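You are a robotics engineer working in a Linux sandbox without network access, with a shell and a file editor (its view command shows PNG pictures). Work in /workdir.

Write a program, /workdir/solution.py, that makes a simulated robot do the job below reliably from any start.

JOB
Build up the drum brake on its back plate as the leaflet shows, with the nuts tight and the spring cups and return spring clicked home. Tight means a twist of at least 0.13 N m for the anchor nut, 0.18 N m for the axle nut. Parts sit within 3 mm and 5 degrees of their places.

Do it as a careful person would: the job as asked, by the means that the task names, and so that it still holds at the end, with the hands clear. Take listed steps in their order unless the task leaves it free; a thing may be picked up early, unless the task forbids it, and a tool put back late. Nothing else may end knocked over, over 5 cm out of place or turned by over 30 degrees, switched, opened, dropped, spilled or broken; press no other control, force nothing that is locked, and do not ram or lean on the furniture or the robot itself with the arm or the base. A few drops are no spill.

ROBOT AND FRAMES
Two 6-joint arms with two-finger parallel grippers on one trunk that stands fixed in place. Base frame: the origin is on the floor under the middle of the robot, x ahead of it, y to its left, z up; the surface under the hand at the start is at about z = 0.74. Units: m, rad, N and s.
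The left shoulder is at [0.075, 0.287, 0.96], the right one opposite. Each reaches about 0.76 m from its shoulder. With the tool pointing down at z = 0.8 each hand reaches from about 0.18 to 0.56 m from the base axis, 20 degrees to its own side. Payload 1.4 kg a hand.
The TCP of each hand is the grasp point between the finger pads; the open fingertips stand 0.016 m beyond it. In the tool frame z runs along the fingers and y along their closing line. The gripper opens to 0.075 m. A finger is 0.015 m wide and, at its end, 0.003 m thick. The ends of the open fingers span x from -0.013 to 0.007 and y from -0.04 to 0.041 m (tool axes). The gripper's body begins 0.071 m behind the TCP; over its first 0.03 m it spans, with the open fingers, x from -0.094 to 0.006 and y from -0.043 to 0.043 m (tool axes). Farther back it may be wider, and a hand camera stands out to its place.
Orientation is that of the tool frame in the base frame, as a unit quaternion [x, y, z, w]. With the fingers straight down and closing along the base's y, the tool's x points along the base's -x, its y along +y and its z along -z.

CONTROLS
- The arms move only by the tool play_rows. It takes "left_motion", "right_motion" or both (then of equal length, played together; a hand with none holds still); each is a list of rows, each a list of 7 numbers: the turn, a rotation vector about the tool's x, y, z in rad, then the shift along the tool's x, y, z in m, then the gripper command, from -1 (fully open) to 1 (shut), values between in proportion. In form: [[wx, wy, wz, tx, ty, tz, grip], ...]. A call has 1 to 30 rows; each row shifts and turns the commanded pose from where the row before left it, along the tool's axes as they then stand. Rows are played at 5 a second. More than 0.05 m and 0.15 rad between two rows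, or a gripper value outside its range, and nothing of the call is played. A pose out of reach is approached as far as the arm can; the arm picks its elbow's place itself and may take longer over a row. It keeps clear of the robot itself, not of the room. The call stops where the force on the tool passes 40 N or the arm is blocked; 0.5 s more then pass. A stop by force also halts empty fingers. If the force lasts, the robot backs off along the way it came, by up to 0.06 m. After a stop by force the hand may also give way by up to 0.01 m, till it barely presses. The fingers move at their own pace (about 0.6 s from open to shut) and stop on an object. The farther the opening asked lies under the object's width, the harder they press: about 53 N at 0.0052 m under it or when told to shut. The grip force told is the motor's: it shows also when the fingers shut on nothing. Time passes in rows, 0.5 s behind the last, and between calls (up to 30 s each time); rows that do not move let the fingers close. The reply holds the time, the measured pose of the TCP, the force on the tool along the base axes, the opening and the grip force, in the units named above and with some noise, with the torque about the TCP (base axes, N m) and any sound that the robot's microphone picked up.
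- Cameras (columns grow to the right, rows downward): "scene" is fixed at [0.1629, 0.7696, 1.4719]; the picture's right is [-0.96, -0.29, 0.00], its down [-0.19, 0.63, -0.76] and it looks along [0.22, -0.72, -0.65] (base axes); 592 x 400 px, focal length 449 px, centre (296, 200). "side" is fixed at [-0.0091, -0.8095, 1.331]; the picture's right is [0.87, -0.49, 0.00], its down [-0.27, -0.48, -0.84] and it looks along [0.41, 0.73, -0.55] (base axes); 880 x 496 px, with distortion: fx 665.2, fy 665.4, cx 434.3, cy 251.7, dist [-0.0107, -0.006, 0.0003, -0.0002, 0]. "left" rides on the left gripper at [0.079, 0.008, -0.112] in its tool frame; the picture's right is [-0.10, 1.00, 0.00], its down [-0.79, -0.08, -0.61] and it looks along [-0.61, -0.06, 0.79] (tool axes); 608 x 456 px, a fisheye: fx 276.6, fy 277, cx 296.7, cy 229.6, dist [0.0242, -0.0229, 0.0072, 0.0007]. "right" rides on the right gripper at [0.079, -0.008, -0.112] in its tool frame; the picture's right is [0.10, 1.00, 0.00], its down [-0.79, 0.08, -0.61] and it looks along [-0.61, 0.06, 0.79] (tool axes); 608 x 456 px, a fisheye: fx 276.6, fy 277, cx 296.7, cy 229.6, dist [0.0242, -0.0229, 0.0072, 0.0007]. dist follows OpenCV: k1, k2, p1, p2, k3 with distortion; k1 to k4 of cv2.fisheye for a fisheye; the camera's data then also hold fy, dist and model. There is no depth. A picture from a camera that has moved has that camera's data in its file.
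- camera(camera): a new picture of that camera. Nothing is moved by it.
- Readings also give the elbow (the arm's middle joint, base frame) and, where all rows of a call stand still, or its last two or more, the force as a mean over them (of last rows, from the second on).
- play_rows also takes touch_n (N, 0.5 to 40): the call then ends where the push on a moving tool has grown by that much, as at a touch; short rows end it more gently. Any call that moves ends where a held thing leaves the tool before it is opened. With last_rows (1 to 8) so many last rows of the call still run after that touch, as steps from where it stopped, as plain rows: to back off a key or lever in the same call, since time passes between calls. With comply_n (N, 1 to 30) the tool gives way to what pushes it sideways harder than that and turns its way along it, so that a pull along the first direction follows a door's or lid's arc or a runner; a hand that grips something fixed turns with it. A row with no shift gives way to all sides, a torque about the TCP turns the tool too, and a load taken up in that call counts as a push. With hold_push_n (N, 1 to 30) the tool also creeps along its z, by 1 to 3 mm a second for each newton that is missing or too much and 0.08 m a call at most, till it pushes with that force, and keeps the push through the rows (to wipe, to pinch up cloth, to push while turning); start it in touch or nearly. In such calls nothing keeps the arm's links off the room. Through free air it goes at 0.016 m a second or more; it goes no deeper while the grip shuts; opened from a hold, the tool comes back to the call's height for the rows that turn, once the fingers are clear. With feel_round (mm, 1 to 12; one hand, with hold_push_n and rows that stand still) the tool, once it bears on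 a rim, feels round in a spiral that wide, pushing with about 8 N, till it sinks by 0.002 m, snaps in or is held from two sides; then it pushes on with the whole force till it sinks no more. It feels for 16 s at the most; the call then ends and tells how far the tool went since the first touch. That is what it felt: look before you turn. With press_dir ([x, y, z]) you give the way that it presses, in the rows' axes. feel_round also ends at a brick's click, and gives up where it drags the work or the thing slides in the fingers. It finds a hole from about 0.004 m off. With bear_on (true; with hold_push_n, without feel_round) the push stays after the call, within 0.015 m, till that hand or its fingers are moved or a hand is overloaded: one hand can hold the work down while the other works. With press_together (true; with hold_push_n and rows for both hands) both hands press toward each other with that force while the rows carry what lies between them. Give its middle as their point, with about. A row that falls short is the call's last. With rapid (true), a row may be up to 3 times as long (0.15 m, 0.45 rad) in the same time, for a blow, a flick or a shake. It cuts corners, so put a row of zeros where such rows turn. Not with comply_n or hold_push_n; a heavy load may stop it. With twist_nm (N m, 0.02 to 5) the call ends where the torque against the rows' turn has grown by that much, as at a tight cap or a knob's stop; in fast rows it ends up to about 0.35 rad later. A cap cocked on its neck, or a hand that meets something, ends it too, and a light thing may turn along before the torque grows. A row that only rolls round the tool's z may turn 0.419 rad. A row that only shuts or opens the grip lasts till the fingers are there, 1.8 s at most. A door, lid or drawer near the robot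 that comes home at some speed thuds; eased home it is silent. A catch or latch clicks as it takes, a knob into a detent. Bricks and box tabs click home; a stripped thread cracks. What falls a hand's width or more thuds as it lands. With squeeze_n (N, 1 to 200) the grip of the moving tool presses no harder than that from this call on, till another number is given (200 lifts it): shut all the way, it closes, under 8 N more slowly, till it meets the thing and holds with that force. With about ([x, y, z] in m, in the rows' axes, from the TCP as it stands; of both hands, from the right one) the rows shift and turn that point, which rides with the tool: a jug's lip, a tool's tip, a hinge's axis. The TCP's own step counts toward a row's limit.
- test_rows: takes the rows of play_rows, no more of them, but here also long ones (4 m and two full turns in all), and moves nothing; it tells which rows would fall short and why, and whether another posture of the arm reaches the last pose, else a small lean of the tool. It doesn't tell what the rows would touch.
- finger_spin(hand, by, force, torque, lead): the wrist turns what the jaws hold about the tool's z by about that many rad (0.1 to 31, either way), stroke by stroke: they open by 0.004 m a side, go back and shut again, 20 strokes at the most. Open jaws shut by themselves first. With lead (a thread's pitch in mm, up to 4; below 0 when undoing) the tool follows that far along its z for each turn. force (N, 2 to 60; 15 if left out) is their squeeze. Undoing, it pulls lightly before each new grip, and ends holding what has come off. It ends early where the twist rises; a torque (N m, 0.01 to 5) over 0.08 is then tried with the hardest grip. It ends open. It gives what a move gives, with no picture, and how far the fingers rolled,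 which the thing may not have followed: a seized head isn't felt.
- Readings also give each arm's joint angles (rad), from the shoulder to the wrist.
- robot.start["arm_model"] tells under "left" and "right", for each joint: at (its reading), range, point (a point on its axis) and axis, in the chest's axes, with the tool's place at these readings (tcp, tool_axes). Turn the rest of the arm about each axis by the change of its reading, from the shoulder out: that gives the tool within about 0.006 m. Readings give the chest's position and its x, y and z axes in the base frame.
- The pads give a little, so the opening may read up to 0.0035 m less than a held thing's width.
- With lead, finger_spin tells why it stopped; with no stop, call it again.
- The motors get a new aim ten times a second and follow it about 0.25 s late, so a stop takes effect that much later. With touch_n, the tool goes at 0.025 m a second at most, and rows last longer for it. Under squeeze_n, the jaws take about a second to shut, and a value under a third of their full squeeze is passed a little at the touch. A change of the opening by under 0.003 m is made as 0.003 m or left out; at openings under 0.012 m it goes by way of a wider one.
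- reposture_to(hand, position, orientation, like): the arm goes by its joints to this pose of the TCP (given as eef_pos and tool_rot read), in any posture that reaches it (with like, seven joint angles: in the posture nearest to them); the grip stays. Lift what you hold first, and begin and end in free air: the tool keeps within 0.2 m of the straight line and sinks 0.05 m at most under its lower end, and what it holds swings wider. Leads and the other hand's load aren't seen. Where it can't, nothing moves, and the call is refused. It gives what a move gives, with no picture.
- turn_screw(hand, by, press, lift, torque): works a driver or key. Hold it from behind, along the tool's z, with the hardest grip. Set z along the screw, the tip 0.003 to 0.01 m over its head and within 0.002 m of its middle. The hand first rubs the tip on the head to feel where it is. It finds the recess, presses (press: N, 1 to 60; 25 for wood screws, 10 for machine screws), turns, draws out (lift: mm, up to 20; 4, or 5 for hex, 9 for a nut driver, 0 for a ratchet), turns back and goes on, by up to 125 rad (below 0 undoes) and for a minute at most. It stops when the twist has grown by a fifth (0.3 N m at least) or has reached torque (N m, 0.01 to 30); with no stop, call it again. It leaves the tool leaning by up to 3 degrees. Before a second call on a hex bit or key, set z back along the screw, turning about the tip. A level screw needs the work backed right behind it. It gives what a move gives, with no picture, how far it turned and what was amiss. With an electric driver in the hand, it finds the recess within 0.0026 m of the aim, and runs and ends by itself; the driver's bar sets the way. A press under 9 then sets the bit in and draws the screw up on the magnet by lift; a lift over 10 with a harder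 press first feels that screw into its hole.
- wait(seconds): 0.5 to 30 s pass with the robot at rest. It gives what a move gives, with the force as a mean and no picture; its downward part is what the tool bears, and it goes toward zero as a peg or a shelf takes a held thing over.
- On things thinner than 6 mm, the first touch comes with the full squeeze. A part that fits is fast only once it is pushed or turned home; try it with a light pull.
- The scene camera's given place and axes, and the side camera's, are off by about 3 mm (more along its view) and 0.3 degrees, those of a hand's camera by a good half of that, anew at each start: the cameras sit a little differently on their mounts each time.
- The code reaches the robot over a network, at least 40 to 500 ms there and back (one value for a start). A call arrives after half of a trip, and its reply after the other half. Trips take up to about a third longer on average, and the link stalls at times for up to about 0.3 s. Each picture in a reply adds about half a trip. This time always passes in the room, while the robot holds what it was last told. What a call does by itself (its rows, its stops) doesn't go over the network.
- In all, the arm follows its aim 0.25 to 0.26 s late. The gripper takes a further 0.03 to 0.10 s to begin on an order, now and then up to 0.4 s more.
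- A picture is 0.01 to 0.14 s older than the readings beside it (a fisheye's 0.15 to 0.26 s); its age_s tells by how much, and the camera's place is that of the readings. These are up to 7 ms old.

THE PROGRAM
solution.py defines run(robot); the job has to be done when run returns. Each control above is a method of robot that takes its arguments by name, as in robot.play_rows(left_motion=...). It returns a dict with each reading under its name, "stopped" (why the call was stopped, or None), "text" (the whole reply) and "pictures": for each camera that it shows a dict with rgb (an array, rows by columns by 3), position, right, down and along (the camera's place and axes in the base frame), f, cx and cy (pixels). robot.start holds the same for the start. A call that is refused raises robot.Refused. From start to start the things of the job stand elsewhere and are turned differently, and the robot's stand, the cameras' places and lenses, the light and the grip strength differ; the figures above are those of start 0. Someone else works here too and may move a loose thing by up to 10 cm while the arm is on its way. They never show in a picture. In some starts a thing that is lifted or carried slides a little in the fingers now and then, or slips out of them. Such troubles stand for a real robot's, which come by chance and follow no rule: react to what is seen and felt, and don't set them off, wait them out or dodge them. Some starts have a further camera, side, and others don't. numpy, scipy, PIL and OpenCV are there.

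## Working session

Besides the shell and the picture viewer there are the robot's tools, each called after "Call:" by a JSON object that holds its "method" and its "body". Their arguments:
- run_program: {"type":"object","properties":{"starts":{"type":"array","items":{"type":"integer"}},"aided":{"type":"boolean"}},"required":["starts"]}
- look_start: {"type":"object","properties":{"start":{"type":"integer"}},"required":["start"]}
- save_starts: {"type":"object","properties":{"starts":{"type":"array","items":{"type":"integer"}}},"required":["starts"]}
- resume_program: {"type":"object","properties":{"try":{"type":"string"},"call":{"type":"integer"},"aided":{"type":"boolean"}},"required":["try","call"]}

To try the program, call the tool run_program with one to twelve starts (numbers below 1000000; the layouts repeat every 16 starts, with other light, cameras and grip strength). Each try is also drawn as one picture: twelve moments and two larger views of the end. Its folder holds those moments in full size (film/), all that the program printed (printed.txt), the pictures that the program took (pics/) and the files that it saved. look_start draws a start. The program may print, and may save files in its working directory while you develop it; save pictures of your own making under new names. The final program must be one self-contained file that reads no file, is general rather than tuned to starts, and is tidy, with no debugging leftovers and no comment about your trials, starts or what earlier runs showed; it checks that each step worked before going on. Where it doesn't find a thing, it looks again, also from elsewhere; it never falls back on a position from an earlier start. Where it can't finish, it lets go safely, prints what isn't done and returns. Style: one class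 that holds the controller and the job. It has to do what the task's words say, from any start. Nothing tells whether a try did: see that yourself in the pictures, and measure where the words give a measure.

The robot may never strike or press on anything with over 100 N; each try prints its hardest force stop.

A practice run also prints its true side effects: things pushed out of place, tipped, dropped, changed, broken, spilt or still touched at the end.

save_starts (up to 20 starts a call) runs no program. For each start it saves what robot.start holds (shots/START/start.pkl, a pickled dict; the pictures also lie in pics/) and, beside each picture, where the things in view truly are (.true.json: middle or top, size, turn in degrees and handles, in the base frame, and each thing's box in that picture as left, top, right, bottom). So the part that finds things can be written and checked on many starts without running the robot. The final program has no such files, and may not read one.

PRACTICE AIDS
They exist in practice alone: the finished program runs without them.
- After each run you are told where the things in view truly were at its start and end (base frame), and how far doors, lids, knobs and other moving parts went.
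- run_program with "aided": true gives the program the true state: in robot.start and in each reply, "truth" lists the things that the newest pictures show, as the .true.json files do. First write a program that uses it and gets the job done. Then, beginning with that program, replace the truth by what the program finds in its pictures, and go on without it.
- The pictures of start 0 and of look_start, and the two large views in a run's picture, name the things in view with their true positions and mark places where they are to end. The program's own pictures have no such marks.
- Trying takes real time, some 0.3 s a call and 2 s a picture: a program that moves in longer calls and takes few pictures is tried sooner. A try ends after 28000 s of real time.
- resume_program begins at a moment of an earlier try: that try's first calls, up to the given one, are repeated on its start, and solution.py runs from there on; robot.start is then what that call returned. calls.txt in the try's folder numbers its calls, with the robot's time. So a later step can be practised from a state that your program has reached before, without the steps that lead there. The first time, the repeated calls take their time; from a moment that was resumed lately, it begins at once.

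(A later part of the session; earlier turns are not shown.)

```bash
cd /workdir; cat src/00_head.py src/05_class.py src/10_geom.py src/15_shapes.py
```

```text
"""Builds up the drum brake on its back plate with two soft arms and their hand cameras."""
from itertools import chain, islice
from types import SimpleNamespace as Record

import cv2
import numpy as np
from scipy.spatial.transform import Rotation

MM = 0.001
DEG = np.pi / 180
HANDS = ("left", "right")
SIDE = {"left": -1, "right": 1}
UP = np.array([0.0, 0.0, 1.0])
DOWN = np.diag([-1.0, 1.0, -1.0])

# The arm: joint limits, the dead band that friction gives each joint, and the signs of the dither that beats it.
JOINT_LOW = np.array([-2.583, -1.535, 0.46, -1.535, 0.035, -2.059])
JOINT_HIGH = np.array([3.019, 2.059, 3.054, 1.535, 3.106, 2.059])
JOINT_MIDDLE = np.array([0.3, 0.7, 1.5, 1.0, 1.57, 0.0])
PLAY = np.array([0.45, 1.5, 0.9, 0.8, 0.8, 0.8]) * DEG
DITHER = np.array([0.55, 1.7, -1.25, 0.85, 0.85, 0.9]) * DEG
STIFFNESS = np.array([80.0, 80.0, 80.0, 10.0, 10.0, 10.0])
WRIST_TO_TCP = np.array([0.044, 0.0, 0.1663])
FULL_OPENING = 0.075
CAMERA_MOUNT = {"left": (0.079, 0.008, -0.1118, -0.4964, -0.5470, 1.6018),
                "right": (0.079, -0.008, -0.1118, -0.5345, -0.4838, 1.4152)}

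# A finger in the tool frame, in mm: along z, the span in x and the thickness; and its two outlines as the camera sees them.
FINGER = np.array([[16, -6, 5.5, 3], [10, -10, 6.5, 3.5], [0, -17, 7, 5], [-10, -24, 8, 6.5], [-30, -38, 9, 13],
                   [-45, -52, 10, 20], [-62, -90, 11, 28]])
FINGER_LINES = (((-0.5, -0.3, 16.4), (-7.5, 0, 13.9), (-13.5, -0.5, 4.9), (-33.5, -0.4, -25.1)),
                ((3.5, 4.7, 14.9), (6.5, 5, -0.1), (7.5, 5.6, -10.1), (8, 8.5, -20.1), (8.5, 12.2, -30.1), (9.5, 17.2, -45.1)))

# Hand stances: x, y toward the hand's own side, z, heading toward that side and tilt (degrees).
PARKED = (0.3, 0.4, 0.98, 15, 5)
SURVEY = ((0.3, 0.44, 0.95, 10, 3), (0.3, 0.26, 0.95, -10, 3), (0.3, 0.07, 0.95, -25, 5), (0.43, 0.07, 0.95, -25, 18),
          (0.45, 0.25, 0.95, -20, 14), (0.45, 0.43, 0.95, 15, 16), (0.57, 0.41, 0.95, 5, 33), (0.57, 0.25, 0.95, -10, 32),
          (0.54, 0.08, 0.95, -20, 35))

TABLE_GUESS = 0.74
PLATE_HEIGHT = 0.052
BOARD_HEIGHT = 0.012
WORK_AREA = (0.17, 0.85, -0.65, 0.65)
MAP_CELL = 0.002
BLOB_FLOOR = 0.15

# Places on the plate, the left shoe and the left board, in mm.
SIDES = (1, -1)
ANCHOR_PIN = (-80, 24)
STEADY_PIN = (0, 88)
ROLLER_PIN = (81.9, 22.3)
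SPRING_POST = (45.5, 71.8)
CAM_HOLE = (82, 0)
CAMSHAFT_HOLDER = (60.2, 15.3)
SPRING_BLOCKS = (-138.4, 0, 16)
RING_RISE = 5.4

# Each kind of part: how many, its colour, its order of symmetry about z (0: round), whether either end may be up,
# and the tilts (degrees, about its y) at which it lies still.
KINDS = {name: Record(count=count, colour=colour, order=order, reversible=reversible, rests=rests)
         for name, count, colour, order, reversible, rests in (
             ("anchor bush", 2, "brass", 0, True, (0, 90)),
             ("cam bush", 1, "brass", 0, False, (0, 180, 75)),
             ("left shoe", 1, "grey", 1, False, (0,)),
             ("right shoe", 1, "grey", 1, False, (0,)),
             ("camshaft", 1, "grey", 2, False, (0, 180, 86)),
             ("roller", 2, "grey", 0, True, (0, 90)),
             ("link", 1, "grey", 2, True, (0,)),
             ("anchor nut", 2, "grey", 6, True, (0, 90)),
             ("steady spring", 2, "blue", 0, True, (0, 90)),
             ("cup", 2, "grey", 0, False, (0, 180, 90)),
             ("return spring", 1, "red", 2, False, (0, 75, 180)),
             ("hub", 1, "grey", 0, False, (0,)),
             ("washer", 1, "grey", 0, True, (0,)),
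             ("axle nut", 1, "brass", 6, True, (0, 90)))}
LARGE = ("left shoe", "right shoe", "hub", "return spring", "link", "camshaft")

# Where each kind can be pinched, in mm: the point, a direction, the width, and whether the fingers close along
# that direction or anywhere across it.
X, Y, Z = np.eye(3)
ALONG, ACROSS = True, False
FLATS = [(np.cos(angle), np.sin(angle), 0) for angle in np.arange(0, 180, 60) * DEG]
WALL = [np.array([np.cos(angle), np.sin(angle), 0]) for angle in np.array([84, 90, 96]) * DEG]
PINCHES = {
    "anchor bush": [((0, 0, 10.5), Z, 17, ACROSS), ((0, 0, 9.5), Z, 19, ALONG)],
    "cam bush": [((0, 0, 19.5), Z, 28, ACROSS), ((0, 0, 7), Z, 18.8, ACROSS), ((0, 0, 10.5), Z, 21, ALONG)],
    "left shoe": [(110.75 * way + 27 * Z, way, 7.5, ALONG) for way in WALL],
    "right shoe": [(-110.75 * way + 27 * Z, way, 7.5, ALONG) for way in WALL],
    "camshaft": [((0, 0, 46), X, 18.6, ALONG), ((0, 0, 44), Y, 42, ALONG), ((0, 0, 15), Z, 13, ACROSS)],
    "roller": [((0, 0, 9), Z, 20.7, ACROSS), ((0, 0, 7), Z, 14, ALONG)],
    "link": [((0, 0, 3.5), X, 24, ALONG)],
    "anchor nut": [((0, 0, 6), way, 16.8, ALONG) for way in FLATS] + [((0, 0, 4.9), Y, 19.4, ALONG), ((0, 0, 4.9), Z, 9.8, ALONG)],
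    "steady spring": [((0, 0, 8), Z, 15.6, ACROSS)],
    "cup": [((0, 0, 5), Z, 18.8, ACROSS), ((0, 0, 4.6), Z, 9.2, ALONG)],
    "return spring": [((0, y, 0), Y, 12.8, ACROSS) for y in (0, 16, -16, 30, -30)],
    "hub": [((0, 0, 41), Z, 46.6, ACROSS)],
    "washer": [((0, 0, 3), Z, 36, ACROSS)],
    "axle nut": [((0, 0, 7.5), way, 24, ALONG) for way in FLATS] + [((0, 0, 6.5), Y, 27.7, ALONG), ((0, 0, 6.5), Z, 13, ALONG)]}
PAD = np.array([0, 0, 10.5 * MM])
TILTS = np.arange(-40, 61, 5) * DEG

EDGE_FLOOR = 2.5
GRAIN_FLOOR = 5.0
EDGE_NOISE = 0.7


class BrakeBuilder:
    """Controller and job: sees the parts, plans the grips and builds up the brake."""

    def __init__(self, robot):
        self.robot = robot
        self.hands = [self.make_hand(name) for name in HANDS]
        self.take_reply(robot.start)
        self.shapes = self.make_shapes()
        self.plate = Record(kind="plate", shape=self.shapes["plate"], pose=self.frame((0.5, 0, TABLE_GUESS + PLATE_HEIGHT)))
        self.plate_guess = self.plate.pose[:3, 3].copy()
        self.boards, self.loose, self.mounted, self.sightings = [], [], [], []

    # ------------------------------------------------------------------ frames and shapes

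    @staticmethod
    def frame(position=(0, 0, 0), turn=(0, 0, 0)):
        """A 4 x 4 pose from a position and a rotation vector or matrix."""
        pose = np.eye(4)
        turn = np.array(turn, float)
        pose[:3, :3] = turn if turn.ndim == 2 else cv2.Rodrigues(turn)[0]
        pose[:3, 3] = position
        return pose

    @staticmethod
    def inverse(pose):
        back = np.eye(4)
        back[:3, :3] = pose[:3, :3].T
        back[:3, 3] = -pose[:3, 3] @ pose[:3, :3]
        return back

    @staticmethod
    def carry(pose, points):
        return np.asarray(points) @ pose[:3, :3].T + pose[:3, 3]

    @staticmethod
    def twist(pose):
        """Shift and rotation vector of a pose, as six numbers."""
        return np.r_[pose[:3, 3], Rotation.from_matrix(pose[:3, :3]).as_rotvec()]

    @staticmethod
    def arc(radius, start=0.0, end=360.0, at=(0, 0)):
        """Points of an arc; lengths in mm, angles in degrees."""
        count = int(np.clip(abs(end - start) * DEG * radius / 1.2, abs(end - start) / 15, abs(end - start) / 1.5))
        angles = np.linspace(start, end, count + 1, endpoint=abs(end - start) < 360) * DEG
        return np.c_[np.cos(angles), np.sin(angles)] * radius + at

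    @staticmethod
    def prism(outline, low, high, *holes):
        """An upright prism (given in mm) with its outlines and a table of signed distances."""
        size = np.ptp(outline, axis=0).max() * MM
        loops = []
        for loop in (outline, *holes):
            loop = np.array(loop, float) * MM
            ahead = np.roll(loop, -1, axis=0)
            pieces = np.ceil(np.linalg.norm(ahead - loop, axis=1) / max(1.5 * MM, size / 70)).astype(int)
            loop = np.vstack([np.linspace(a, b, n, endpoint=False) for a, b, n in zip(loop, ahead, pieces)])
            area = cv2.contourArea(loop.astype(np.float32), True)
            loops.append(loop if (area > 0) == (not loops) else loop[::-1])
        cell = max(0.15 * MM, size / 450)
        margin = min(size, 20 * MM)
        corner = loops[0].min(0) - margin
        columns, rows = ((loops[0].max(0) + margin - corner) / cell).astype(int) + 1
        inside = np.zeros((rows, columns), np.uint8)
        cv2.fillPoly(inside, [np.round((loop - corner) / cell * 16).astype(np.int32) for loop in loops], 1, shift=4)
        table = (cv2.distanceTransform(1 - inside, cv2.DIST_L2, 5)
                 - np.maximum(cv2.distanceTransform(inside, cv2.DIST_L2, 5) - 1, 0)) * cell
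        middle = (loops[0].min(0) + loops[0].max(0)) / 2
        return Record(loops=loops, low=low * MM, high=high * MM, cell=cell, corner=corner, table=table.astype(np.float16),
                      middle=middle, radius=np.linalg.norm(loops[0] - middle, axis=1).max())

    def tube(self, outer, low, high, bore=0.0, at=(0, 0)):
        return self.prism(self.arc(outer / 2, at=at), low, high, *([self.arc(bore / 2, at=at)] if bore else []))

    @staticmethod
    def shape(*prisms):
        """A rigid shape of prisms, with all their outline segments in flat arrays."""
        starts, ends, spans, follows = [], [], [], []
        for prism in prisms:
            for loop in prism.loops:
                follows.append(np.roll(np.arange(len(loop)), -1) + sum(map(len, starts)))
                starts.append(loop)
                ends.append(np.roll(loop, -1, axis=0))
                spans.append(np.tile([prism.low, prism.high], (len(loop), 1)))
        starts, ends, spans = np.vstack(starts), np.vstack(ends), np.vstack(spans)
        along = (ends - starts) / np.linalg.norm(ends - starts, axis=1, keepdims=True)
        balls = np.vstack([np.c_[ends, spans[:, level], np.zeros(len(ends))] for level in (0, 1)])
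        low, high = balls[:, :3].min(0), balls[:, :3].max(0)
        return Record(prisms=prisms, middles=(starts + ends) / 2, ends=ends, along=along, spans=spans, balls=balls,
                      follows=np.concatenate(follows), low=low, high=high, centre=(low + high) / 2)

    @staticmethod
    def rods(*lines):
        """A shape of round rods, each given in mm as its radius and the points that it runs through."""
        balls, directions = [], []
        for radius, line in lines:
            for a, b in zip(np.array(line[:-1]) * MM, np.array(line[1:]) * MM):
                length = np.linalg.norm(b - a)
                count = int(np.ceil(length / (1.5 * MM)))
                balls.append(np.c_[a + np.outer((np.arange(count) + 0.5) / count, b - a), np.full(count, radius * MM)])
                directions.append(np.tile((b - a) / length, (count, 1)))
        balls = np.vstack(balls)
        low, high = (balls[:, :3] - balls[:, 3:]).min(0), (balls[:, :3] + balls[:, 3:]).max(0)
        return Record(prisms=(), balls=balls, directions=np.vstack(directions), low=low, high=high, centre=(low + high) / 2)

    @staticmethod
    def outline_distance(prism, points):
        """Signed distance of points from a prism's outline, seen along its axis."""
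        cells = (points[..., :2] - prism.corner) / prism.cell
        kept = np.clip(cells, 0, np.array(prism.table.shape[::-1]) - 1)
        index = (kept + 0.5).astype(int)
        near = prism.table[index[..., 1], index[..., 0]].astype(float)
        beyond = np.hypot(*np.moveaxis(cells - kept, -1, 0)) * prism.cell
        far = np.hypot(*np.moveaxis(points[..., :2] - prism.middle, -1, 0)) - prism.radius
        return np.where(beyond > 0, np.maximum(np.hypot(near, beyond), far), near)

    def distance(self, bodies, points, limit=0.03):
        """Signed distance of each point from the nearest of the bodies, up to a limit."""
        flat = points.reshape(-1, 3)
        nearest = np.full(len(flat), limit)
        for body in bodies:
            local = self.carry(self.inverse(body.pose), flat)
            close = np.flatnonzero(np.all((local > body.shape.low - limit) & (local < body.shape.high + limit), axis=1))
            if len(close):
                local = local[close]
                for ball in () if body.shape.prisms else body.shape.balls[::2]:
                    nearest[close] = np.minimum(nearest[close], np.linalg.norm(local - ball[:3], axis=1) - ball[3])
                for prism in body.shape.prisms:
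                    across = self.outline_distance(prism, local)
                    along = np.maximum(prism.low - local[:, 2], local[:, 2] - prism.high)
                    gap = np.hypot(np.maximum(across, 0), np.maximum(along, 0)) + np.minimum(np.maximum(across, along), 0)
                    nearest[close] = np.minimum(nearest[close], gap)
        return nearest.reshape(points.shape[:-1])

    def hidden(self, bodies, points, eye):
        """Which points the bodies hide from the eye."""
        covered = np.zeros(len(points), bool)
        steps = np.array([0.04, 0.2, 0.35, 0.5, 0.65, 0.8, 0.96])
        for body in bodies:
            back = self.inverse(body.pose)
            local = self.carry(back, points)
            ray = self.carry(back, eye) - local + 1e-9
            flat = (ray[:, :2] ** 2).sum(1)
            for prism in body.shape.prisms:
                offset = prism.middle - local[:, :2]
                mid = (offset * ray[:, :2]).sum(1) / flat
                half = np.sqrt(np.maximum(mid ** 2 - ((offset ** 2).sum(1) - prism.radius ** 2) / flat, 0))
                levels = (np.array([[prism.low + 0.1 * MM], [prism.high - 0.1 * MM]]) - local[:, 2]) / ray[:, 2]
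                enter = np.maximum(np.maximum(levels.min(0), mid - half), 0)
                leave = np.minimum(np.minimum(levels.max(0), mid + half), 1)
                hit = np.flatnonzero((leave > enter) & ~covered)
                if len(hit):
                    share = enter[hit, None] + (leave - enter)[hit, None] * steps
                    samples = local[hit, None] + ray[hit, None] * share[..., None]
                    covered[hit] = self.outline_distance(prism, samples).min(1) < -0.1 * MM - prism.cell
        return covered

    def contour(self, body, eye):
        """A body's edges and silhouettes that face the eye: points, directions and ways to the nearer twin edge."""
        shape, turn = body.shape, body.pose[:3, :3].T
        local = self.carry(self.inverse(body.pose), eye)
        if not shape.prisms:
            aside = np.cross(shape.directions, local - shape.balls[:, :3])
            aside *= shape.balls[:, 3:] / np.linalg.norm(aside, axis=1, keepdims=True)
            points = np.vstack([shape.balls[:, :3] + aside, shape.balls[:, :3] - aside])
            return self.carry(body.pose, points), np.tile(shape.directions @ turn, (2, 1)), np.zeros_like(points)
        sight = local[:2] - shape.middles
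        facing = sight[:, 0] * shape.along[:, 1] > sight[:, 1] * shape.along[:, 0]
        points, directions, twins = [], [], []
        for level, exposed in ((0, local[2] < shape.spans[:, 0]), (1, local[2] > shape.spans[:, 1])):
            seen = np.flatnonzero(facing | exposed)
            twins.append(np.outer((shape.spans[seen, 1 - level] - shape.spans[seen, level]) * ~exposed[seen], UP))
            points.append(np.c_[shape.middles[seen], shape.spans[seen, level]])
            directions.append(np.c_[shape.along[seen], np.zeros(len(seen))])
        for index in np.flatnonzero(facing != facing[shape.follows]):
            low, high = shape.spans[index]
            count = max(1, int((high - low) / (1.5 * MM)))
            heights = low + (np.arange(count) + 0.5) * (high - low) / count
            points.append(np.c_[np.tile(shape.ends[index], (count, 1)), heights])
            directions.append(np.tile(UP, (count, 1)))
            twins.append(np.zeros((count, 3)))
        return self.carry(body.pose, np.vstack(points)), np.vstack(directions) @ turn, np.vstack(twins) @ turn

    @staticmethod
    def box(x0, x1, y0, y1):
        return np.array([(x0, y0), (x1, y0), (x1, y1), (x0, y1)], float)

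    def nut_shape(self, flats, height, bore):
        corners = np.arange(30, 360, 60) * DEG
        return self.shape(self.prism(np.c_[np.cos(corners), np.sin(corners)] * flats / 3 ** 0.5, 0, height, self.arc(bore / 2)))

    def shoe_shape(self, side):
        """A shoe about the plate's middle: web, rim, lining, roller pin and spring post."""
        arc, prism, mirror = self.arc, self.prism, np.array([1, side])
        eye, hole, nose, post = np.array([ANCHOR_PIN, STEADY_PIN, ROLLER_PIN, SPRING_POST])
        web = np.vstack([arc(72, 33, 148), arc(16.6, -10, -180, eye), arc(107, 148, 32), arc(11, 0, -132, nose)])
        rim = np.vstack([arc(110, 32, 148), arc(107, 148, 32)])
        lining = np.vstack([arc(114.5, 37.6, 142.4), arc(110, 142.4, 37.6)])
        return self.shape(prism(web * mirror, 15, 19, arc(9.25, at=eye) * mirror, arc(4.3, at=hole) * mirror),
                          prism(rim * mirror, 0, 34), prism(lining * mirror, 0, 34),
                          self.tube(7.8, 19, 31.5, at=nose * mirror), self.tube(4.6, 19, 28.5, at=post * mirror))

    def return_spring_shape(self):
        """The coil along y, and the wires and rings that run on from its top."""
        reach, ring = SPRING_POST[1], np.c_[self.arc(5.4, 0, 359), np.full(len(self.arc(5.4, 0, 359)), RING_RISE)]
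        wires = [[(0, 41 * side, RING_RISE), (0, (reach - 5.4) * side, RING_RISE)] for side in SIDES]
        rings = [ring + [0, reach * side, 0] for side in SIDES]
        return self.rods((6.4, [(0, -40, 0), (0, 40, 0)]), *[(1.05, line) for line in wires + rings])

    def make_shapes(self):
        """The things of the job, in mm, each as it stands when mounted."""
        tube, prism, shape, arc, box = self.tube, self.prism, self.shape, self.arc, self.box
        anchors, steadies = ([np.multiply(pin, (1, side)) for side in SIDES] for pin in (ANCHOR_PIN, STEADY_PIN))
        head = np.array([(9.3, -21), (9.3, 7.9), (5.7, 16), (-1, 20.4)])
        slab = prism(box(-165, 165, -120, 120), -12, 0)
        return {
            "plate": shape(prism(arc(122), -4, 0, arc(10, at=CAM_HOLE)), tube(60, 0, 4.2), tube(33.3, 4.2, 26),
                           tube(20, 26, 74), tube(16, 74, 96), *[tube(10, 0, 20, at=pin) for pin in anchors],
                           *[tube(9.5, 20, 36, at=pin) for pin in anchors], *[tube(6, 0, 40, at=pin) for pin in steadies]),
            "stand": shape(prism(box(-95, 95, -95, 95), -52, -4)),
            "leaflet": shape(*[prism(box(210 + 0.55 * z, 370, -215, 215), z - 52, z - 22) for z in range(0, 280, 30)]),
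            "left board": shape(slab, tube(30.7, 0, 16, 15.3, CAMSHAFT_HOLDER), tube(36, 0, 7, 21, (-83.2, 88.5)),
                                *[prism(box(-150.4, -126.4, y - 10, y + 10), 0, 16) for y in (-72.5, 72.5)],
                                *[prism(box(-97, -66, y - 3, y + 3), 0, 8) for y in (-55, -75)]),
            "right board": shape(slab, *[prism(box(-125, -94, y - 2, y + 2), 0, 8) for y in (52, 76)]),
            "anchor bush": shape(tube(17, 0, 19, 11.4)),
            "cam bush": shape(tube(18.8, 0, 17, 14.6), tube(28, 17, 21, 14.6)),
            "left shoe": self.shoe_shape(1),
            "right shoe": self.shoe_shape(-1),
            "camshaft": shape(tube(13, 0, 24.4), tube(17.2, 24.4, 36), prism(np.vstack([head, -head]), 36, 50)),
            "roller": shape(tube(20.7, 0, 14, 9.7)),
            "link": shape(prism(np.vstack([arc(12, 0, 180, (0, 24)), arc(12, 180, 360, (0, -24))]), 0, 5,
                                arc(5.8, at=(0, 24)), arc(5.8, at=(0, -24)))),
            "anchor nut": self.nut_shape(16.8, 9.8, 11.2),
            "steady spring": shape(tube(15.6, 0, 12.6, 12)),
            "cup": shape(tube(18.8, 0, 9.2, 14.8), tube(17.5, -0.3, 3.2, 7)),
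            "return spring": self.return_spring_shape(),
            "hub": shape(tube(46.6, 0, 20), tube(96, 20, 29), tube(46.6, 29, 52, 38), tube(38, 29, 52, 25.2), tube(25.2, 0, 52, 21.6)),
            "washer": shape(tube(36, 0, 4.2, 18.1)),
            "axle nut": self.nut_shape(24, 13, 17.2),
        }
```

```bash
cd /workdir; cat src/20_vision.py src/30_arm.py
```

```text
    # ------------------------------------------------------------------ pictures

    @staticmethod
    def lens_project(lens, points):
        """Pixels of points that are given in a camera's frame."""
        x, y, z = np.moveaxis(points, -1, 0)
        k = lens.dist
        if lens.fisheye:
            r = np.hypot(x, y) + 1e-12
            angle = np.arctan2(r, z)
            s = np.minimum(angle * angle, 2.5)
            gain = angle * (1 + s * (k[0] + s * (k[1] + s * (k[2] + s * k[3])))) / r
            u, v = x * gain, y * gain
        else:
            a, b = x / np.maximum(z, 1e-3), y / np.maximum(z, 1e-3)
            s = np.minimum(a * a + b * b, 1.0)
            gain = 1 + s * (k[0] + s * (k[1] + s * k[4]))
            u = a * gain + 2 * k[2] * a * b + k[3] * (s + 2 * a * a)
            v = b * gain + k[2] * (s + 2 * b * b) + 2 * k[3] * a * b
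        return np.stack([lens.fx * u + lens.cx, lens.fy * v + lens.cy], -1)

    def project(self, view, points):
        return self.lens_project(view.lens, self.carry(self.inverse(view.pose), points))

    @staticmethod
    def sight_lines(view, pixels):
        """The directions in which a hand's camera sees pixels."""
        lens, k = view.lens, view.lens.dist
        flat = (pixels - [lens.cx, lens.cy]) / [lens.fx, lens.fy]
        angle = bent = np.linalg.norm(flat, axis=-1, keepdims=True) + 1e-9
        for _ in range(3):
            angle = bent / np.polyval([k[3], k[2], k[1], k[0], 1], angle ** 2)
        return np.concatenate([flat / bent * np.sin(angle), np.cos(angle)], -1) @ view.pose[:3, :3].T

    def make_view(self, picture):
        """A picture with its lens, its given pose and its fields of edge strength and direction."""
        lens = Record(fx=picture["f"], fy=picture.get("fy", picture["f"]), cx=picture["cx"], cy=picture["cy"],
                      dist=np.r_[picture.get("dist", []), np.zeros(5)], fisheye=picture.get("model") == "fisheye")
        left, _, right = np.linalg.svd(np.array([picture["right"], picture["down"], picture["along"]], float).T)
        rgb = np.ascontiguousarray(picture["rgb"][..., :3], np.uint8)
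        free = np.zeros(rgb.shape[:2], np.uint8)
        free[3:-3, 3:-3] = 1
        if lens.fisheye:
            rows, columns = np.indices(free.shape)
            free[np.hypot((columns - lens.cx) / lens.fx, (rows - lens.cy) / lens.fy) > 1.06] = 0
        return Record(rgb=rgb, lens=lens, pose=self.frame(picture["position"], left @ right), free=free, fields=None)

    @staticmethod
    def edge_fields(view):
        """Per pixel: colour structure tensor and slope of the light; edge direction (angle doubled) times clarity."""
        if view.fields is None:
            rgb = view.rgb.astype(np.float32)
            light, tone = (cv2.GaussianBlur(image, (0, 0), 0.6) for image in ((rgb / 255) ** 2.2, np.sqrt(rgb + 12) * 20))
            slope = np.sqrt((cv2.Scharr(light, -1, 1, 0) ** 2 + cv2.Scharr(light, -1, 0, 1) ** 2).sum(2))
            gx, gy = cv2.Scharr(tone, -1, 1, 0) / 32, cv2.Scharr(tone, -1, 0, 1) / 32
            xx, yy, xy = (gx * gx).mean(2), (gy * gy).mean(2), (gx * gy).mean(2)
            tensor = np.dstack([xx + yy, xx - yy, 2 * xy, slope])
            crest = (slope / (cv2.dilate(slope, np.ones((3, 3))) + 1e-6)) ** 2
            crest *= np.clip(5 * (1 - cv2.GaussianBlur(slope, (0, 0), 2.5) / (slope + 1e-6)), 0, 1)
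            clarity = crest * view.free / (tensor[..., 0] + GRAIN_FLOOR ** 2)
            view.fields = Record(tensor=tensor, direction=tensor[..., 1:3] * clarity[..., None])
        return view.fields

    @staticmethod
    def sample(image, pixels, mode=cv2.INTER_LINEAR):
        flat = pixels.reshape(-1, 2).astype(np.float32)
        padded = np.zeros((len(flat) // 512 + 1, 512, 2), np.float32)
        padded.reshape(-1, 2)[:len(flat)] = flat
        values = cv2.remap(image, padded, None, mode).reshape(-1, *image.shape[2:])
        return values[:len(flat)].reshape(pixels.shape[:-1] + image.shape[2:])

    def visible_edges(self, view, bodies, others=()):
        """The edge points of the bodies that the view should show, with their pixels and normals."""
        eye = view.pose[:3, 3]
        contours = [self.contour(body, eye) for body in bodies]
        points, directions, twins = (np.concatenate(column) for column in zip(*contours))
        pixels = self.project(view, points)
        keep = np.flatnonzero(self.sample(view.free, pixels, cv2.INTER_NEAREST))
        keep = keep[~self.hidden([*bodies, *others], points[keep], eye)]
        along = self.project(view, points[keep] + directions[keep] * 0.1 * MM) - pixels[keep]
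        length = np.linalg.norm(along, axis=1) + 1e-9
        normals = np.c_[along[:, 1], -along[:, 0]] / length[:, None]
        apart = np.abs(((self.project(view, points[keep] + twins[keep]) - pixels[keep]) * normals).sum(1))
        distinct = np.where(twins[keep].any(1), np.clip((apart - 2) / 4, 0, 0.7), 1)
        return Record(points=points[keep], pixels=pixels[keep], normals=normals, weights=np.minimum(length * 6, 1) * distinct)

    def edge_support(self, view, edges, shifts=((0, 0),), blur=0.0):
        """How well the picture bears out each edge point (-1 to 1), for each shift in pixels."""
        field = self.edge_fields(view).direction
        if blur:
            field = cv2.GaussianBlur(field, (0, 0), blur)
        values = self.sample(field, edges.pixels + np.asarray(shifts, float)[:, None])
        nx, ny = edges.normals.T
        return values[..., 0] * (nx * nx - ny * ny) + values[..., 1] * 2 * nx * ny

    def edge_offsets(self, view, edges, reach):
        """For each edge point the way along its normal to the likeliest edge in the picture, and its worth."""
        steps = np.arange(-np.ceil(2 * reach + 1), np.ceil(2 * reach + 1) + 0.1, 0.5)
        pixels = edges.pixels[:, None] + edges.normals[:, None] * steps[:, None]
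        tensor = self.sample(self.edge_fields(view).tensor, pixels, cv2.INTER_CUBIC)
        nx, ny = edges.normals.T[..., None]
        aligned = tensor[..., 1] * (nx * nx - ny * ny) + tensor[..., 2] * 2 * nx * ny
        before, here, after = tensor[:, :-2, 3], tensor[:, 1:-1, 3], tensor[:, 2:, 3]
        worth = (np.maximum(aligned, 0) / (np.abs(tensor[..., 0]) + EDGE_FLOOR ** 2))[:, 1:-1] ** 2
        worth *= (here >= before) & (here > after) & (self.sample(view.free, pixels[:, 1:-1], cv2.INTER_NEAREST) > 0)
        best = np.argmax(worth * np.abs(tensor[:, 1:-1, 0]) ** 0.15 * np.exp(-0.5 * (steps[1:-1] / reach) ** 2), axis=1)
        pick = np.arange(len(best)), best
        bend = np.minimum(before[pick] - 2 * here[pick] + after[pick], -1e-9)
        fine = np.clip(0.25 * (before[pick] - after[pick]) / bend, -0.25, 0.25)
        return steps[1:-1][best] + fine, worth[pick] * edges.weights

    def edge_slopes(self, view, edges, pivot):
        """How each edge point moves along its normal as the bodies shift and turn in the pivot's axes."""
        gradient = np.stack([((self.project(view, edges.points + axis * 1e-5) - edges.pixels) * edges.normals).sum(1)
                             for axis in pivot[:3, :3].T], 1) / 1e-5
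        return np.c_[gradient, np.cross(self.carry(self.inverse(pivot), edges.points), gradient)]

    def fit(self, bodies, views, pivot, spread, reaches=(3, 2, 1.2, 0.8), others=(), start=np.zeros(6)):
        """The rigid move of the bodies, about the pivot and within its spread, that best fits the views.

        Its score is the mean support of the edges, averaged with that in the direction where it is poorest."""
        prior = np.diag(1 / np.maximum(spread, 1e-6) ** 2)
        state, back = np.array(start, float), self.inverse(pivot)
        for reach in (*reaches, None):
            moved_pivot = pivot @ self.frame(state[:3], state[3:])
            move = moved_pivot @ back
            moved = [Record(shape=body.shape, pose=move @ body.pose) for body in bodies]
            edges = [self.visible_edges(view, moved, others) for view in views]
            axes = self.frame(moved_pivot[:3, 3], pivot[:3, :3])
            slopes = np.vstack([self.edge_slopes(*pair, axes) for pair in zip(views, edges)])
            if reach is None:
                break
            offsets, worth = np.hstack([self.edge_offsets(*pair, reach) for pair in zip(views, edges)])
            step = np.zeros(6)
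            for scale in (reach, reach * 0.6, reach * 0.45):
                weights = worth / (1 + ((offsets - slopes @ step) / scale) ** 2) ** 2 / EDGE_NOISE ** 2
                information = slopes.T @ (slopes * weights[:, None])
                step = np.linalg.solve(information + prior, slopes.T @ (weights * offsets) - prior @ state)
            state = state + step
        support = np.concatenate([self.edge_support(*pair)[0] for pair in zip(views, edges)])
        weights = np.concatenate([edge.weights for edge in edges])
        bearings = np.arctan2(slopes[:, 1], slopes[:, 0]) - np.arange(0, np.pi, np.pi / 6)[:, None]
        facing = weights * np.cos(bearings) ** 4
        score = (support @ weights / (weights.sum() + 8) + (facing @ support / (facing.sum(1) + 3)).min()) / 2
        return Record(move=move, state=state, information=information, amount=weights.sum(), score=score)

    def best_shifts(self, view, edges, span, count=1):
        """The shifts in pixels, within a span, at which the edges match the picture best."""
        step = max(1.0, span / 14)
        line = np.arange(-span, span + 0.1, step)
        shifts = np.stack(np.meshgrid(line, line), -1)
        scores = (self.edge_support(view, edges, shifts.reshape(-1, 2), 0.7 * step) @ edges.weights).reshape(len(line), -1)
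        peaks = np.argwhere(scores >= cv2.dilate(scores, np.ones((3, 3))))
        peaks = sorted(map(tuple, peaks), key=lambda peak: -scores[peak])[:count]
        return [(scores[peak], shifts[peak]) for peak in peaks]

    # ------------------------------------------------------------------ the arms

    @staticmethod
    def spin(axis, angles):
        """Rotation matrices about one coordinate axis."""
        i, j = (axis + 1) % 3, (axis + 2) % 3
        turn = np.zeros(np.shape(angles) + (3, 3))
        turn[..., axis, axis] = 1
        turn[..., i, i] = turn[..., j, j] = np.cos(angles)
        turn[..., j, i] = np.sin(angles)
        turn[..., i, j] = -np.sin(angles)
        return turn

    @staticmethod
    def frames(positions, turns):
        poses = np.zeros(np.broadcast_shapes(np.shape(positions)[:-1], turns.shape[:-2]) + (4, 4))
        poses[..., :3, :3], poses[..., :3, 3], poses[..., 3, 3] = turns, positions, 1
        return poses

    def tool_turn(self, heading, tilt):
        """The tool's axes with the fingers leaning from straight down toward a heading, and closing level."""
        return self.spin(2, heading) @ self.spin(1, -np.asarray(tilt)) @ DOWN

    def linkage(self, hand, joints):
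        """The tool's pose, the elbow and the two wrist points for joint angles."""
        q = np.moveaxis(joints, -1, 0)
        yaw = self.spin(2, hand.side * q[0])
        forearm = yaw @ self.spin(1, q[1] + q[2] - np.pi / 2)
        wrist = yaw @ self.spin(1, q[1] + q[2] + q[3] - np.pi)
        elbow = hand.shoulder + yaw @ [0.02, 0, 0] + yaw @ self.spin(1, q[1]) @ [0, 0, 0.264]
        pitch_point = elbow + forearm @ [0.245, 0, 0.06]
        roll_point = pitch_point + wrist @ [0, 0, -0.074]
        turn = wrist @ self.spin(0, hand.side * (np.pi / 2 - q[4])) @ self.spin(2, -hand.side * q[5]) @ DOWN
        return self.frames(roll_point + turn @ WRIST_TO_TCP, turn), elbow, pitch_point, roll_point

    def forward(self, hand, joints):
        return self.linkage(hand, joints)[0]

    def solve(self, hand, poses):
        """Joint angles for tool poses; a pose out of reach gives a stretched arm, which is past a limit."""
        wrist = poses[..., :3, 3] - poses[..., :3, :3] @ WRIST_TO_TCP - hand.shoulder
        yaw = np.arctan2(wrist[..., 1], wrist[..., 0])
        rest = self.spin(2, -yaw) @ poses[..., :3, :3] @ DOWN
        pitch = np.arctan2(rest[..., 0, 2], rest[..., 2, 2])
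        lean = -np.arcsin(np.clip(rest[..., 1, 2], -1, 1))
        roll = np.arctan2(rest[..., 1, 0], rest[..., 1, 1])
        out = np.hypot(wrist[..., 0], wrist[..., 1]) - 0.02 + 0.074 * np.sin(pitch)
        up = wrist[..., 2] + 0.074 * np.cos(pitch)
        upper, fore = 0.264, np.hypot(0.245, 0.06)
        bend = np.arccos(np.clip((out ** 2 + up ** 2 - upper ** 2 - fore ** 2) / (2 * upper * fore), -1, 1))
        lift = np.arctan2(out, up) - np.arctan2(fore * np.sin(bend), upper + fore * np.cos(bend))
        elbow = bend + np.arctan2(0.06, 0.245)
        return np.stack([hand.side * yaw, lift, elbow, pitch - lift - elbow + np.pi, np.pi / 2 - hand.side * lean,
                         -hand.side * roll], -1)

    def strain_for(self, hand, joints, point, force):
        """How far the joints' commands must lead for a point of the tool to push with a force."""
        slopes = (self.forward(hand, joints + np.eye(6) * 1e-5) - self.forward(hand, joints))[:, :3] @ np.r_[point, 1] / 1e-5
        return slopes @ force / STIFFNESS

    @staticmethod
    def slack(joints):
        """How far, in rad, joint angles stay inside their limits."""
        return np.minimum(joints - JOINT_LOW, JOINT_HIGH - joints).min(-1)

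    @staticmethod
    def joint_error(model, joints, lag=0.0):
        """True minus read joint angles: offset, a share that grows with the angle, and backlash."""
        return model[:6] + model[6:12] * (joints - JOINT_MIDDLE) + model[12:18] * lag

    def true_joints(self, hand):
        return hand.joints + self.joint_error(hand.model, hand.joints, hand.lag) + hand.local

    def tool_pose(self, hand):
        return self.forward(hand, self.true_joints(hand))

    def aim_for(self, hand, joints):
        """The readings at which the arm truly has these joint angles."""
        return joints - self.joint_error(hand.model, joints - hand.model[:6]) - hand.local

    def make_hand(self, name):
        mount = self.frame(CAMERA_MOUNT[name][:3], CAMERA_MOUNT[name][3:])
        side = -8 * SIDE[name]
        balls = [(x, y, -77, 14) for x in np.linspace(-81, -8, 5) for y in (-30, -10, 10, 30)]
        balls += [(1, y, z, 4.5) for y in np.linspace(-39, 39, 9) for z in (-68, -86)]
        balls += [(x, y, -68, 4.5) for x in np.linspace(-90, -9, 9) for y in (-39, 39)]
        balls += [(-44, 0, z, 32) for z in (-105, -128, -150, -175)] + [(x, side, -124, 4.5) for x in np.linspace(-10, 70, 11)]
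        balls += [(87, side, -122, 14)] + [(87 + x, side + y, z - 122, 6) for x, z in ((11, -2), (2, 11)) for y in (-8, 8)]
        return Record(balls=np.array(balls) * MM, name=name, side=SIDE[name], shoulder=np.array([0.06, -0.3 * SIDE[name], 0.96]), given_mount=mount,
                      mount=mount, model=np.zeros(18), local=np.zeros(6), joints=None, command=None, lag=np.zeros(6),
                      opening=FULL_OPENING, width=FULL_OPENING, held=None, grip=None, grasp=None, hold=0.0)

    def take_reply(self, reply, lost=()):
        """Keeps the readings of a reply; the hands in lost no longer know their commanded pose."""
        self.reply = reply
        for hand in self.hands:
            pose = self.frame(reply[hand.name + "_eef_pos"], Rotation.from_quat(reply[hand.name + "_tool_rot"]).as_matrix())
            hand.joints, hand.width = self.solve(hand, pose), reply[hand.name + "_grip_width"]
            if hand.command is None or any(hand is other for other in lost):
                hand.command = hand.joints
            hand.lag = np.clip((hand.command - hand.joints) / PLAY, -1, 1)

    def play(self, *tracks, **options):
        """Plays (hand, commanded joint angles per row) tracks together; tells whether they ran to their end."""
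        tracks = [(hand, self.within_row_limits(hand, path)) for hand, path in tracks]
        count = max(len(path) for _, path in tracks)
        for first in range(0, count, 30):
            motions = {}
            for hand, path in tracks:
                path = np.array([hand.command] + [path[min(i, len(path) - 1)] for i in range(first, min(first + 30, count))])
                poses = self.forward(hand, path)
                steps = [self.twist(self.inverse(a) @ b) for a, b in zip(poses, poses[1:])]
                grip = 1 - 2 * hand.opening / FULL_OPENING
                motions[hand.name + "_motion"] = [np.r_[step[3:], step[:3], grip].round(7).tolist() for step in steps]
                hand.command = path[-1]
            reply = self.robot.play_rows(**motions, **options)
            self.take_reply(reply, [hand for hand, _ in tracks] if reply["stopped"] else ())
            if reply["stopped"]:
                self.note("stopped", reply["stopped"])  #dev
                return False
        return True

    def spaced(self, hand, corners, pace=1.0):
        """Rows along straight joint moves through the corners, at a share of the top pace."""
        dense = np.vstack([corners[:1]] + [np.linspace(a, b, 21)[1:] for a, b in zip(corners, corners[1:])])
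        poses = self.forward(hand, dense)
        shifts = np.linalg.norm(np.diff(poses[:, :3, 3], axis=0), axis=1) / 0.042
        turns = np.linalg.norm(np.diff(poses[:, :3, :3], axis=0), axis=(1, 2)) / np.sqrt(2) / 0.125
        bends = np.abs(np.diff(dense, axis=0)).max(1) / 0.16
        way = np.r_[0, np.cumsum(np.maximum.reduce([shifts, turns, bends]) / pace + 1e-9)]
        marks = np.linspace(0, way[-1], int(np.ceil(way[-1])) + 1)[1:]
        return np.stack([np.interp(marks, way, column) for column in dense.T], 1)

    @staticmethod
    def shaken(rows, first, last):
        """The rows with a dither on top, whose size (in dead bands) goes from first to last, and a plain row to end."""
        beats = np.arange(len(rows)) // 2
        size = np.linspace(first, last, beats[-1] + 1)[beats] * (-1.0) ** beats
        return np.vstack([rows + size[:, None] * DITHER, rows[-1:]])

    def settle(self, hand, pose, tolerance=2.5 * MM, lead=None):
        """Goes to a pose in free air and shakes the friction out of the joints, again if it rests too far off."""
        goal = self.aim_for(hand, self.solve(hand, pose))
        lead = self.spaced(hand, [hand.command, goal], 0.5) if lead is None else lead
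        for size in (1.45, 1.35, 1.35, 1.6):
            if not self.play((hand, np.vstack([lead, self.shaken(np.tile(goal, (14, 1)), size, 0.65)]))):
                return
            hand.command = goal + 0.6 * (hand.joints - goal)
            hand.lag, lead = (hand.command - hand.joints) / PLAY, goal[None]
            miss = self.carry(self.tool_pose(hand), PAD) - self.carry(pose, PAD)
            self.note("settle", hand.name, (hand.joints - goal) / DEG, miss / MM)  #dev
            if np.linalg.norm(miss * [1, 1, 0.7]) < tolerance:
                return

    def set_opening(self, hand, opening, **options):
        hand.opening = float(np.clip(opening, 0, FULL_OPENING))
        self.play((hand, [hand.command]), **options)

    def finger_balls(self, opening):
        """Balls (x, y, z, radius) in the tool frame that fill the fingers."""
        balls = []
        for z in (14.5, 11.5, 8, 4, -1, -7, -14, -23, -34, -46, -57):
            low, high, thick = (np.interp(-z, -FINGER[:, 0], FINGER[:, k]) for k in (1, 2, 3))
            for x in np.linspace(low + thick / 2, min(high, 6) - thick / 2, int((high - low) / (thick * 0.7 + 1)) + 1):
                balls += [(x, side * (opening / MM + thick) / 2, z, thick / 2) for side in (1, -1)]
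        return np.array(balls) * MM

    def look(self, hand):
        """A picture from a hand's camera, with the pose that the arm's model gives it and the gripper masked out."""
        view = self.make_view(self.robot.camera(camera=hand.name)["pictures"][hand.name])
        view.hand, view.joints, view.lag, view.width = hand, hand.joints, hand.lag, hand.width
        view.pose = self.tool_pose(hand) @ hand.mount
        view.lit = view.free.copy()
        self.mask_gripper(view)
        self.keep(view)  #dev
        return view

    def mask_gripper(self, view):
        back = self.inverse(view.hand.mount)
        corners = np.array([[(x, y, z) for x in (low, high) for y in (-0.5, thick)] for z, low, high, thick in FINGER]) * MM
        pieces = [(corners[k:k + 2].reshape(-1, 3) + [0, view.width / 2, 0]) * [1, side, 1]
                  for k in range(len(FINGER) - 1) for side in (1, -1)]
        grid = np.meshgrid(np.linspace(-0.095, 0.012, 5), np.linspace(-0.05, 0.05, 7), (-0.06, -0.2))
        mask = np.zeros_like(view.lit)
        for piece in (*pieces, np.stack(grid, -1).reshape(-1, 3)):
            pixels = self.lens_project(view.lens, self.carry(back, piece))
            cv2.fillPoly(mask, [cv2.convexHull(np.round(pixels).astype(np.int32))], 1)
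        view.free, view.fields = view.lit & (1 - cv2.dilate(mask, np.ones((5, 5)))), None
```

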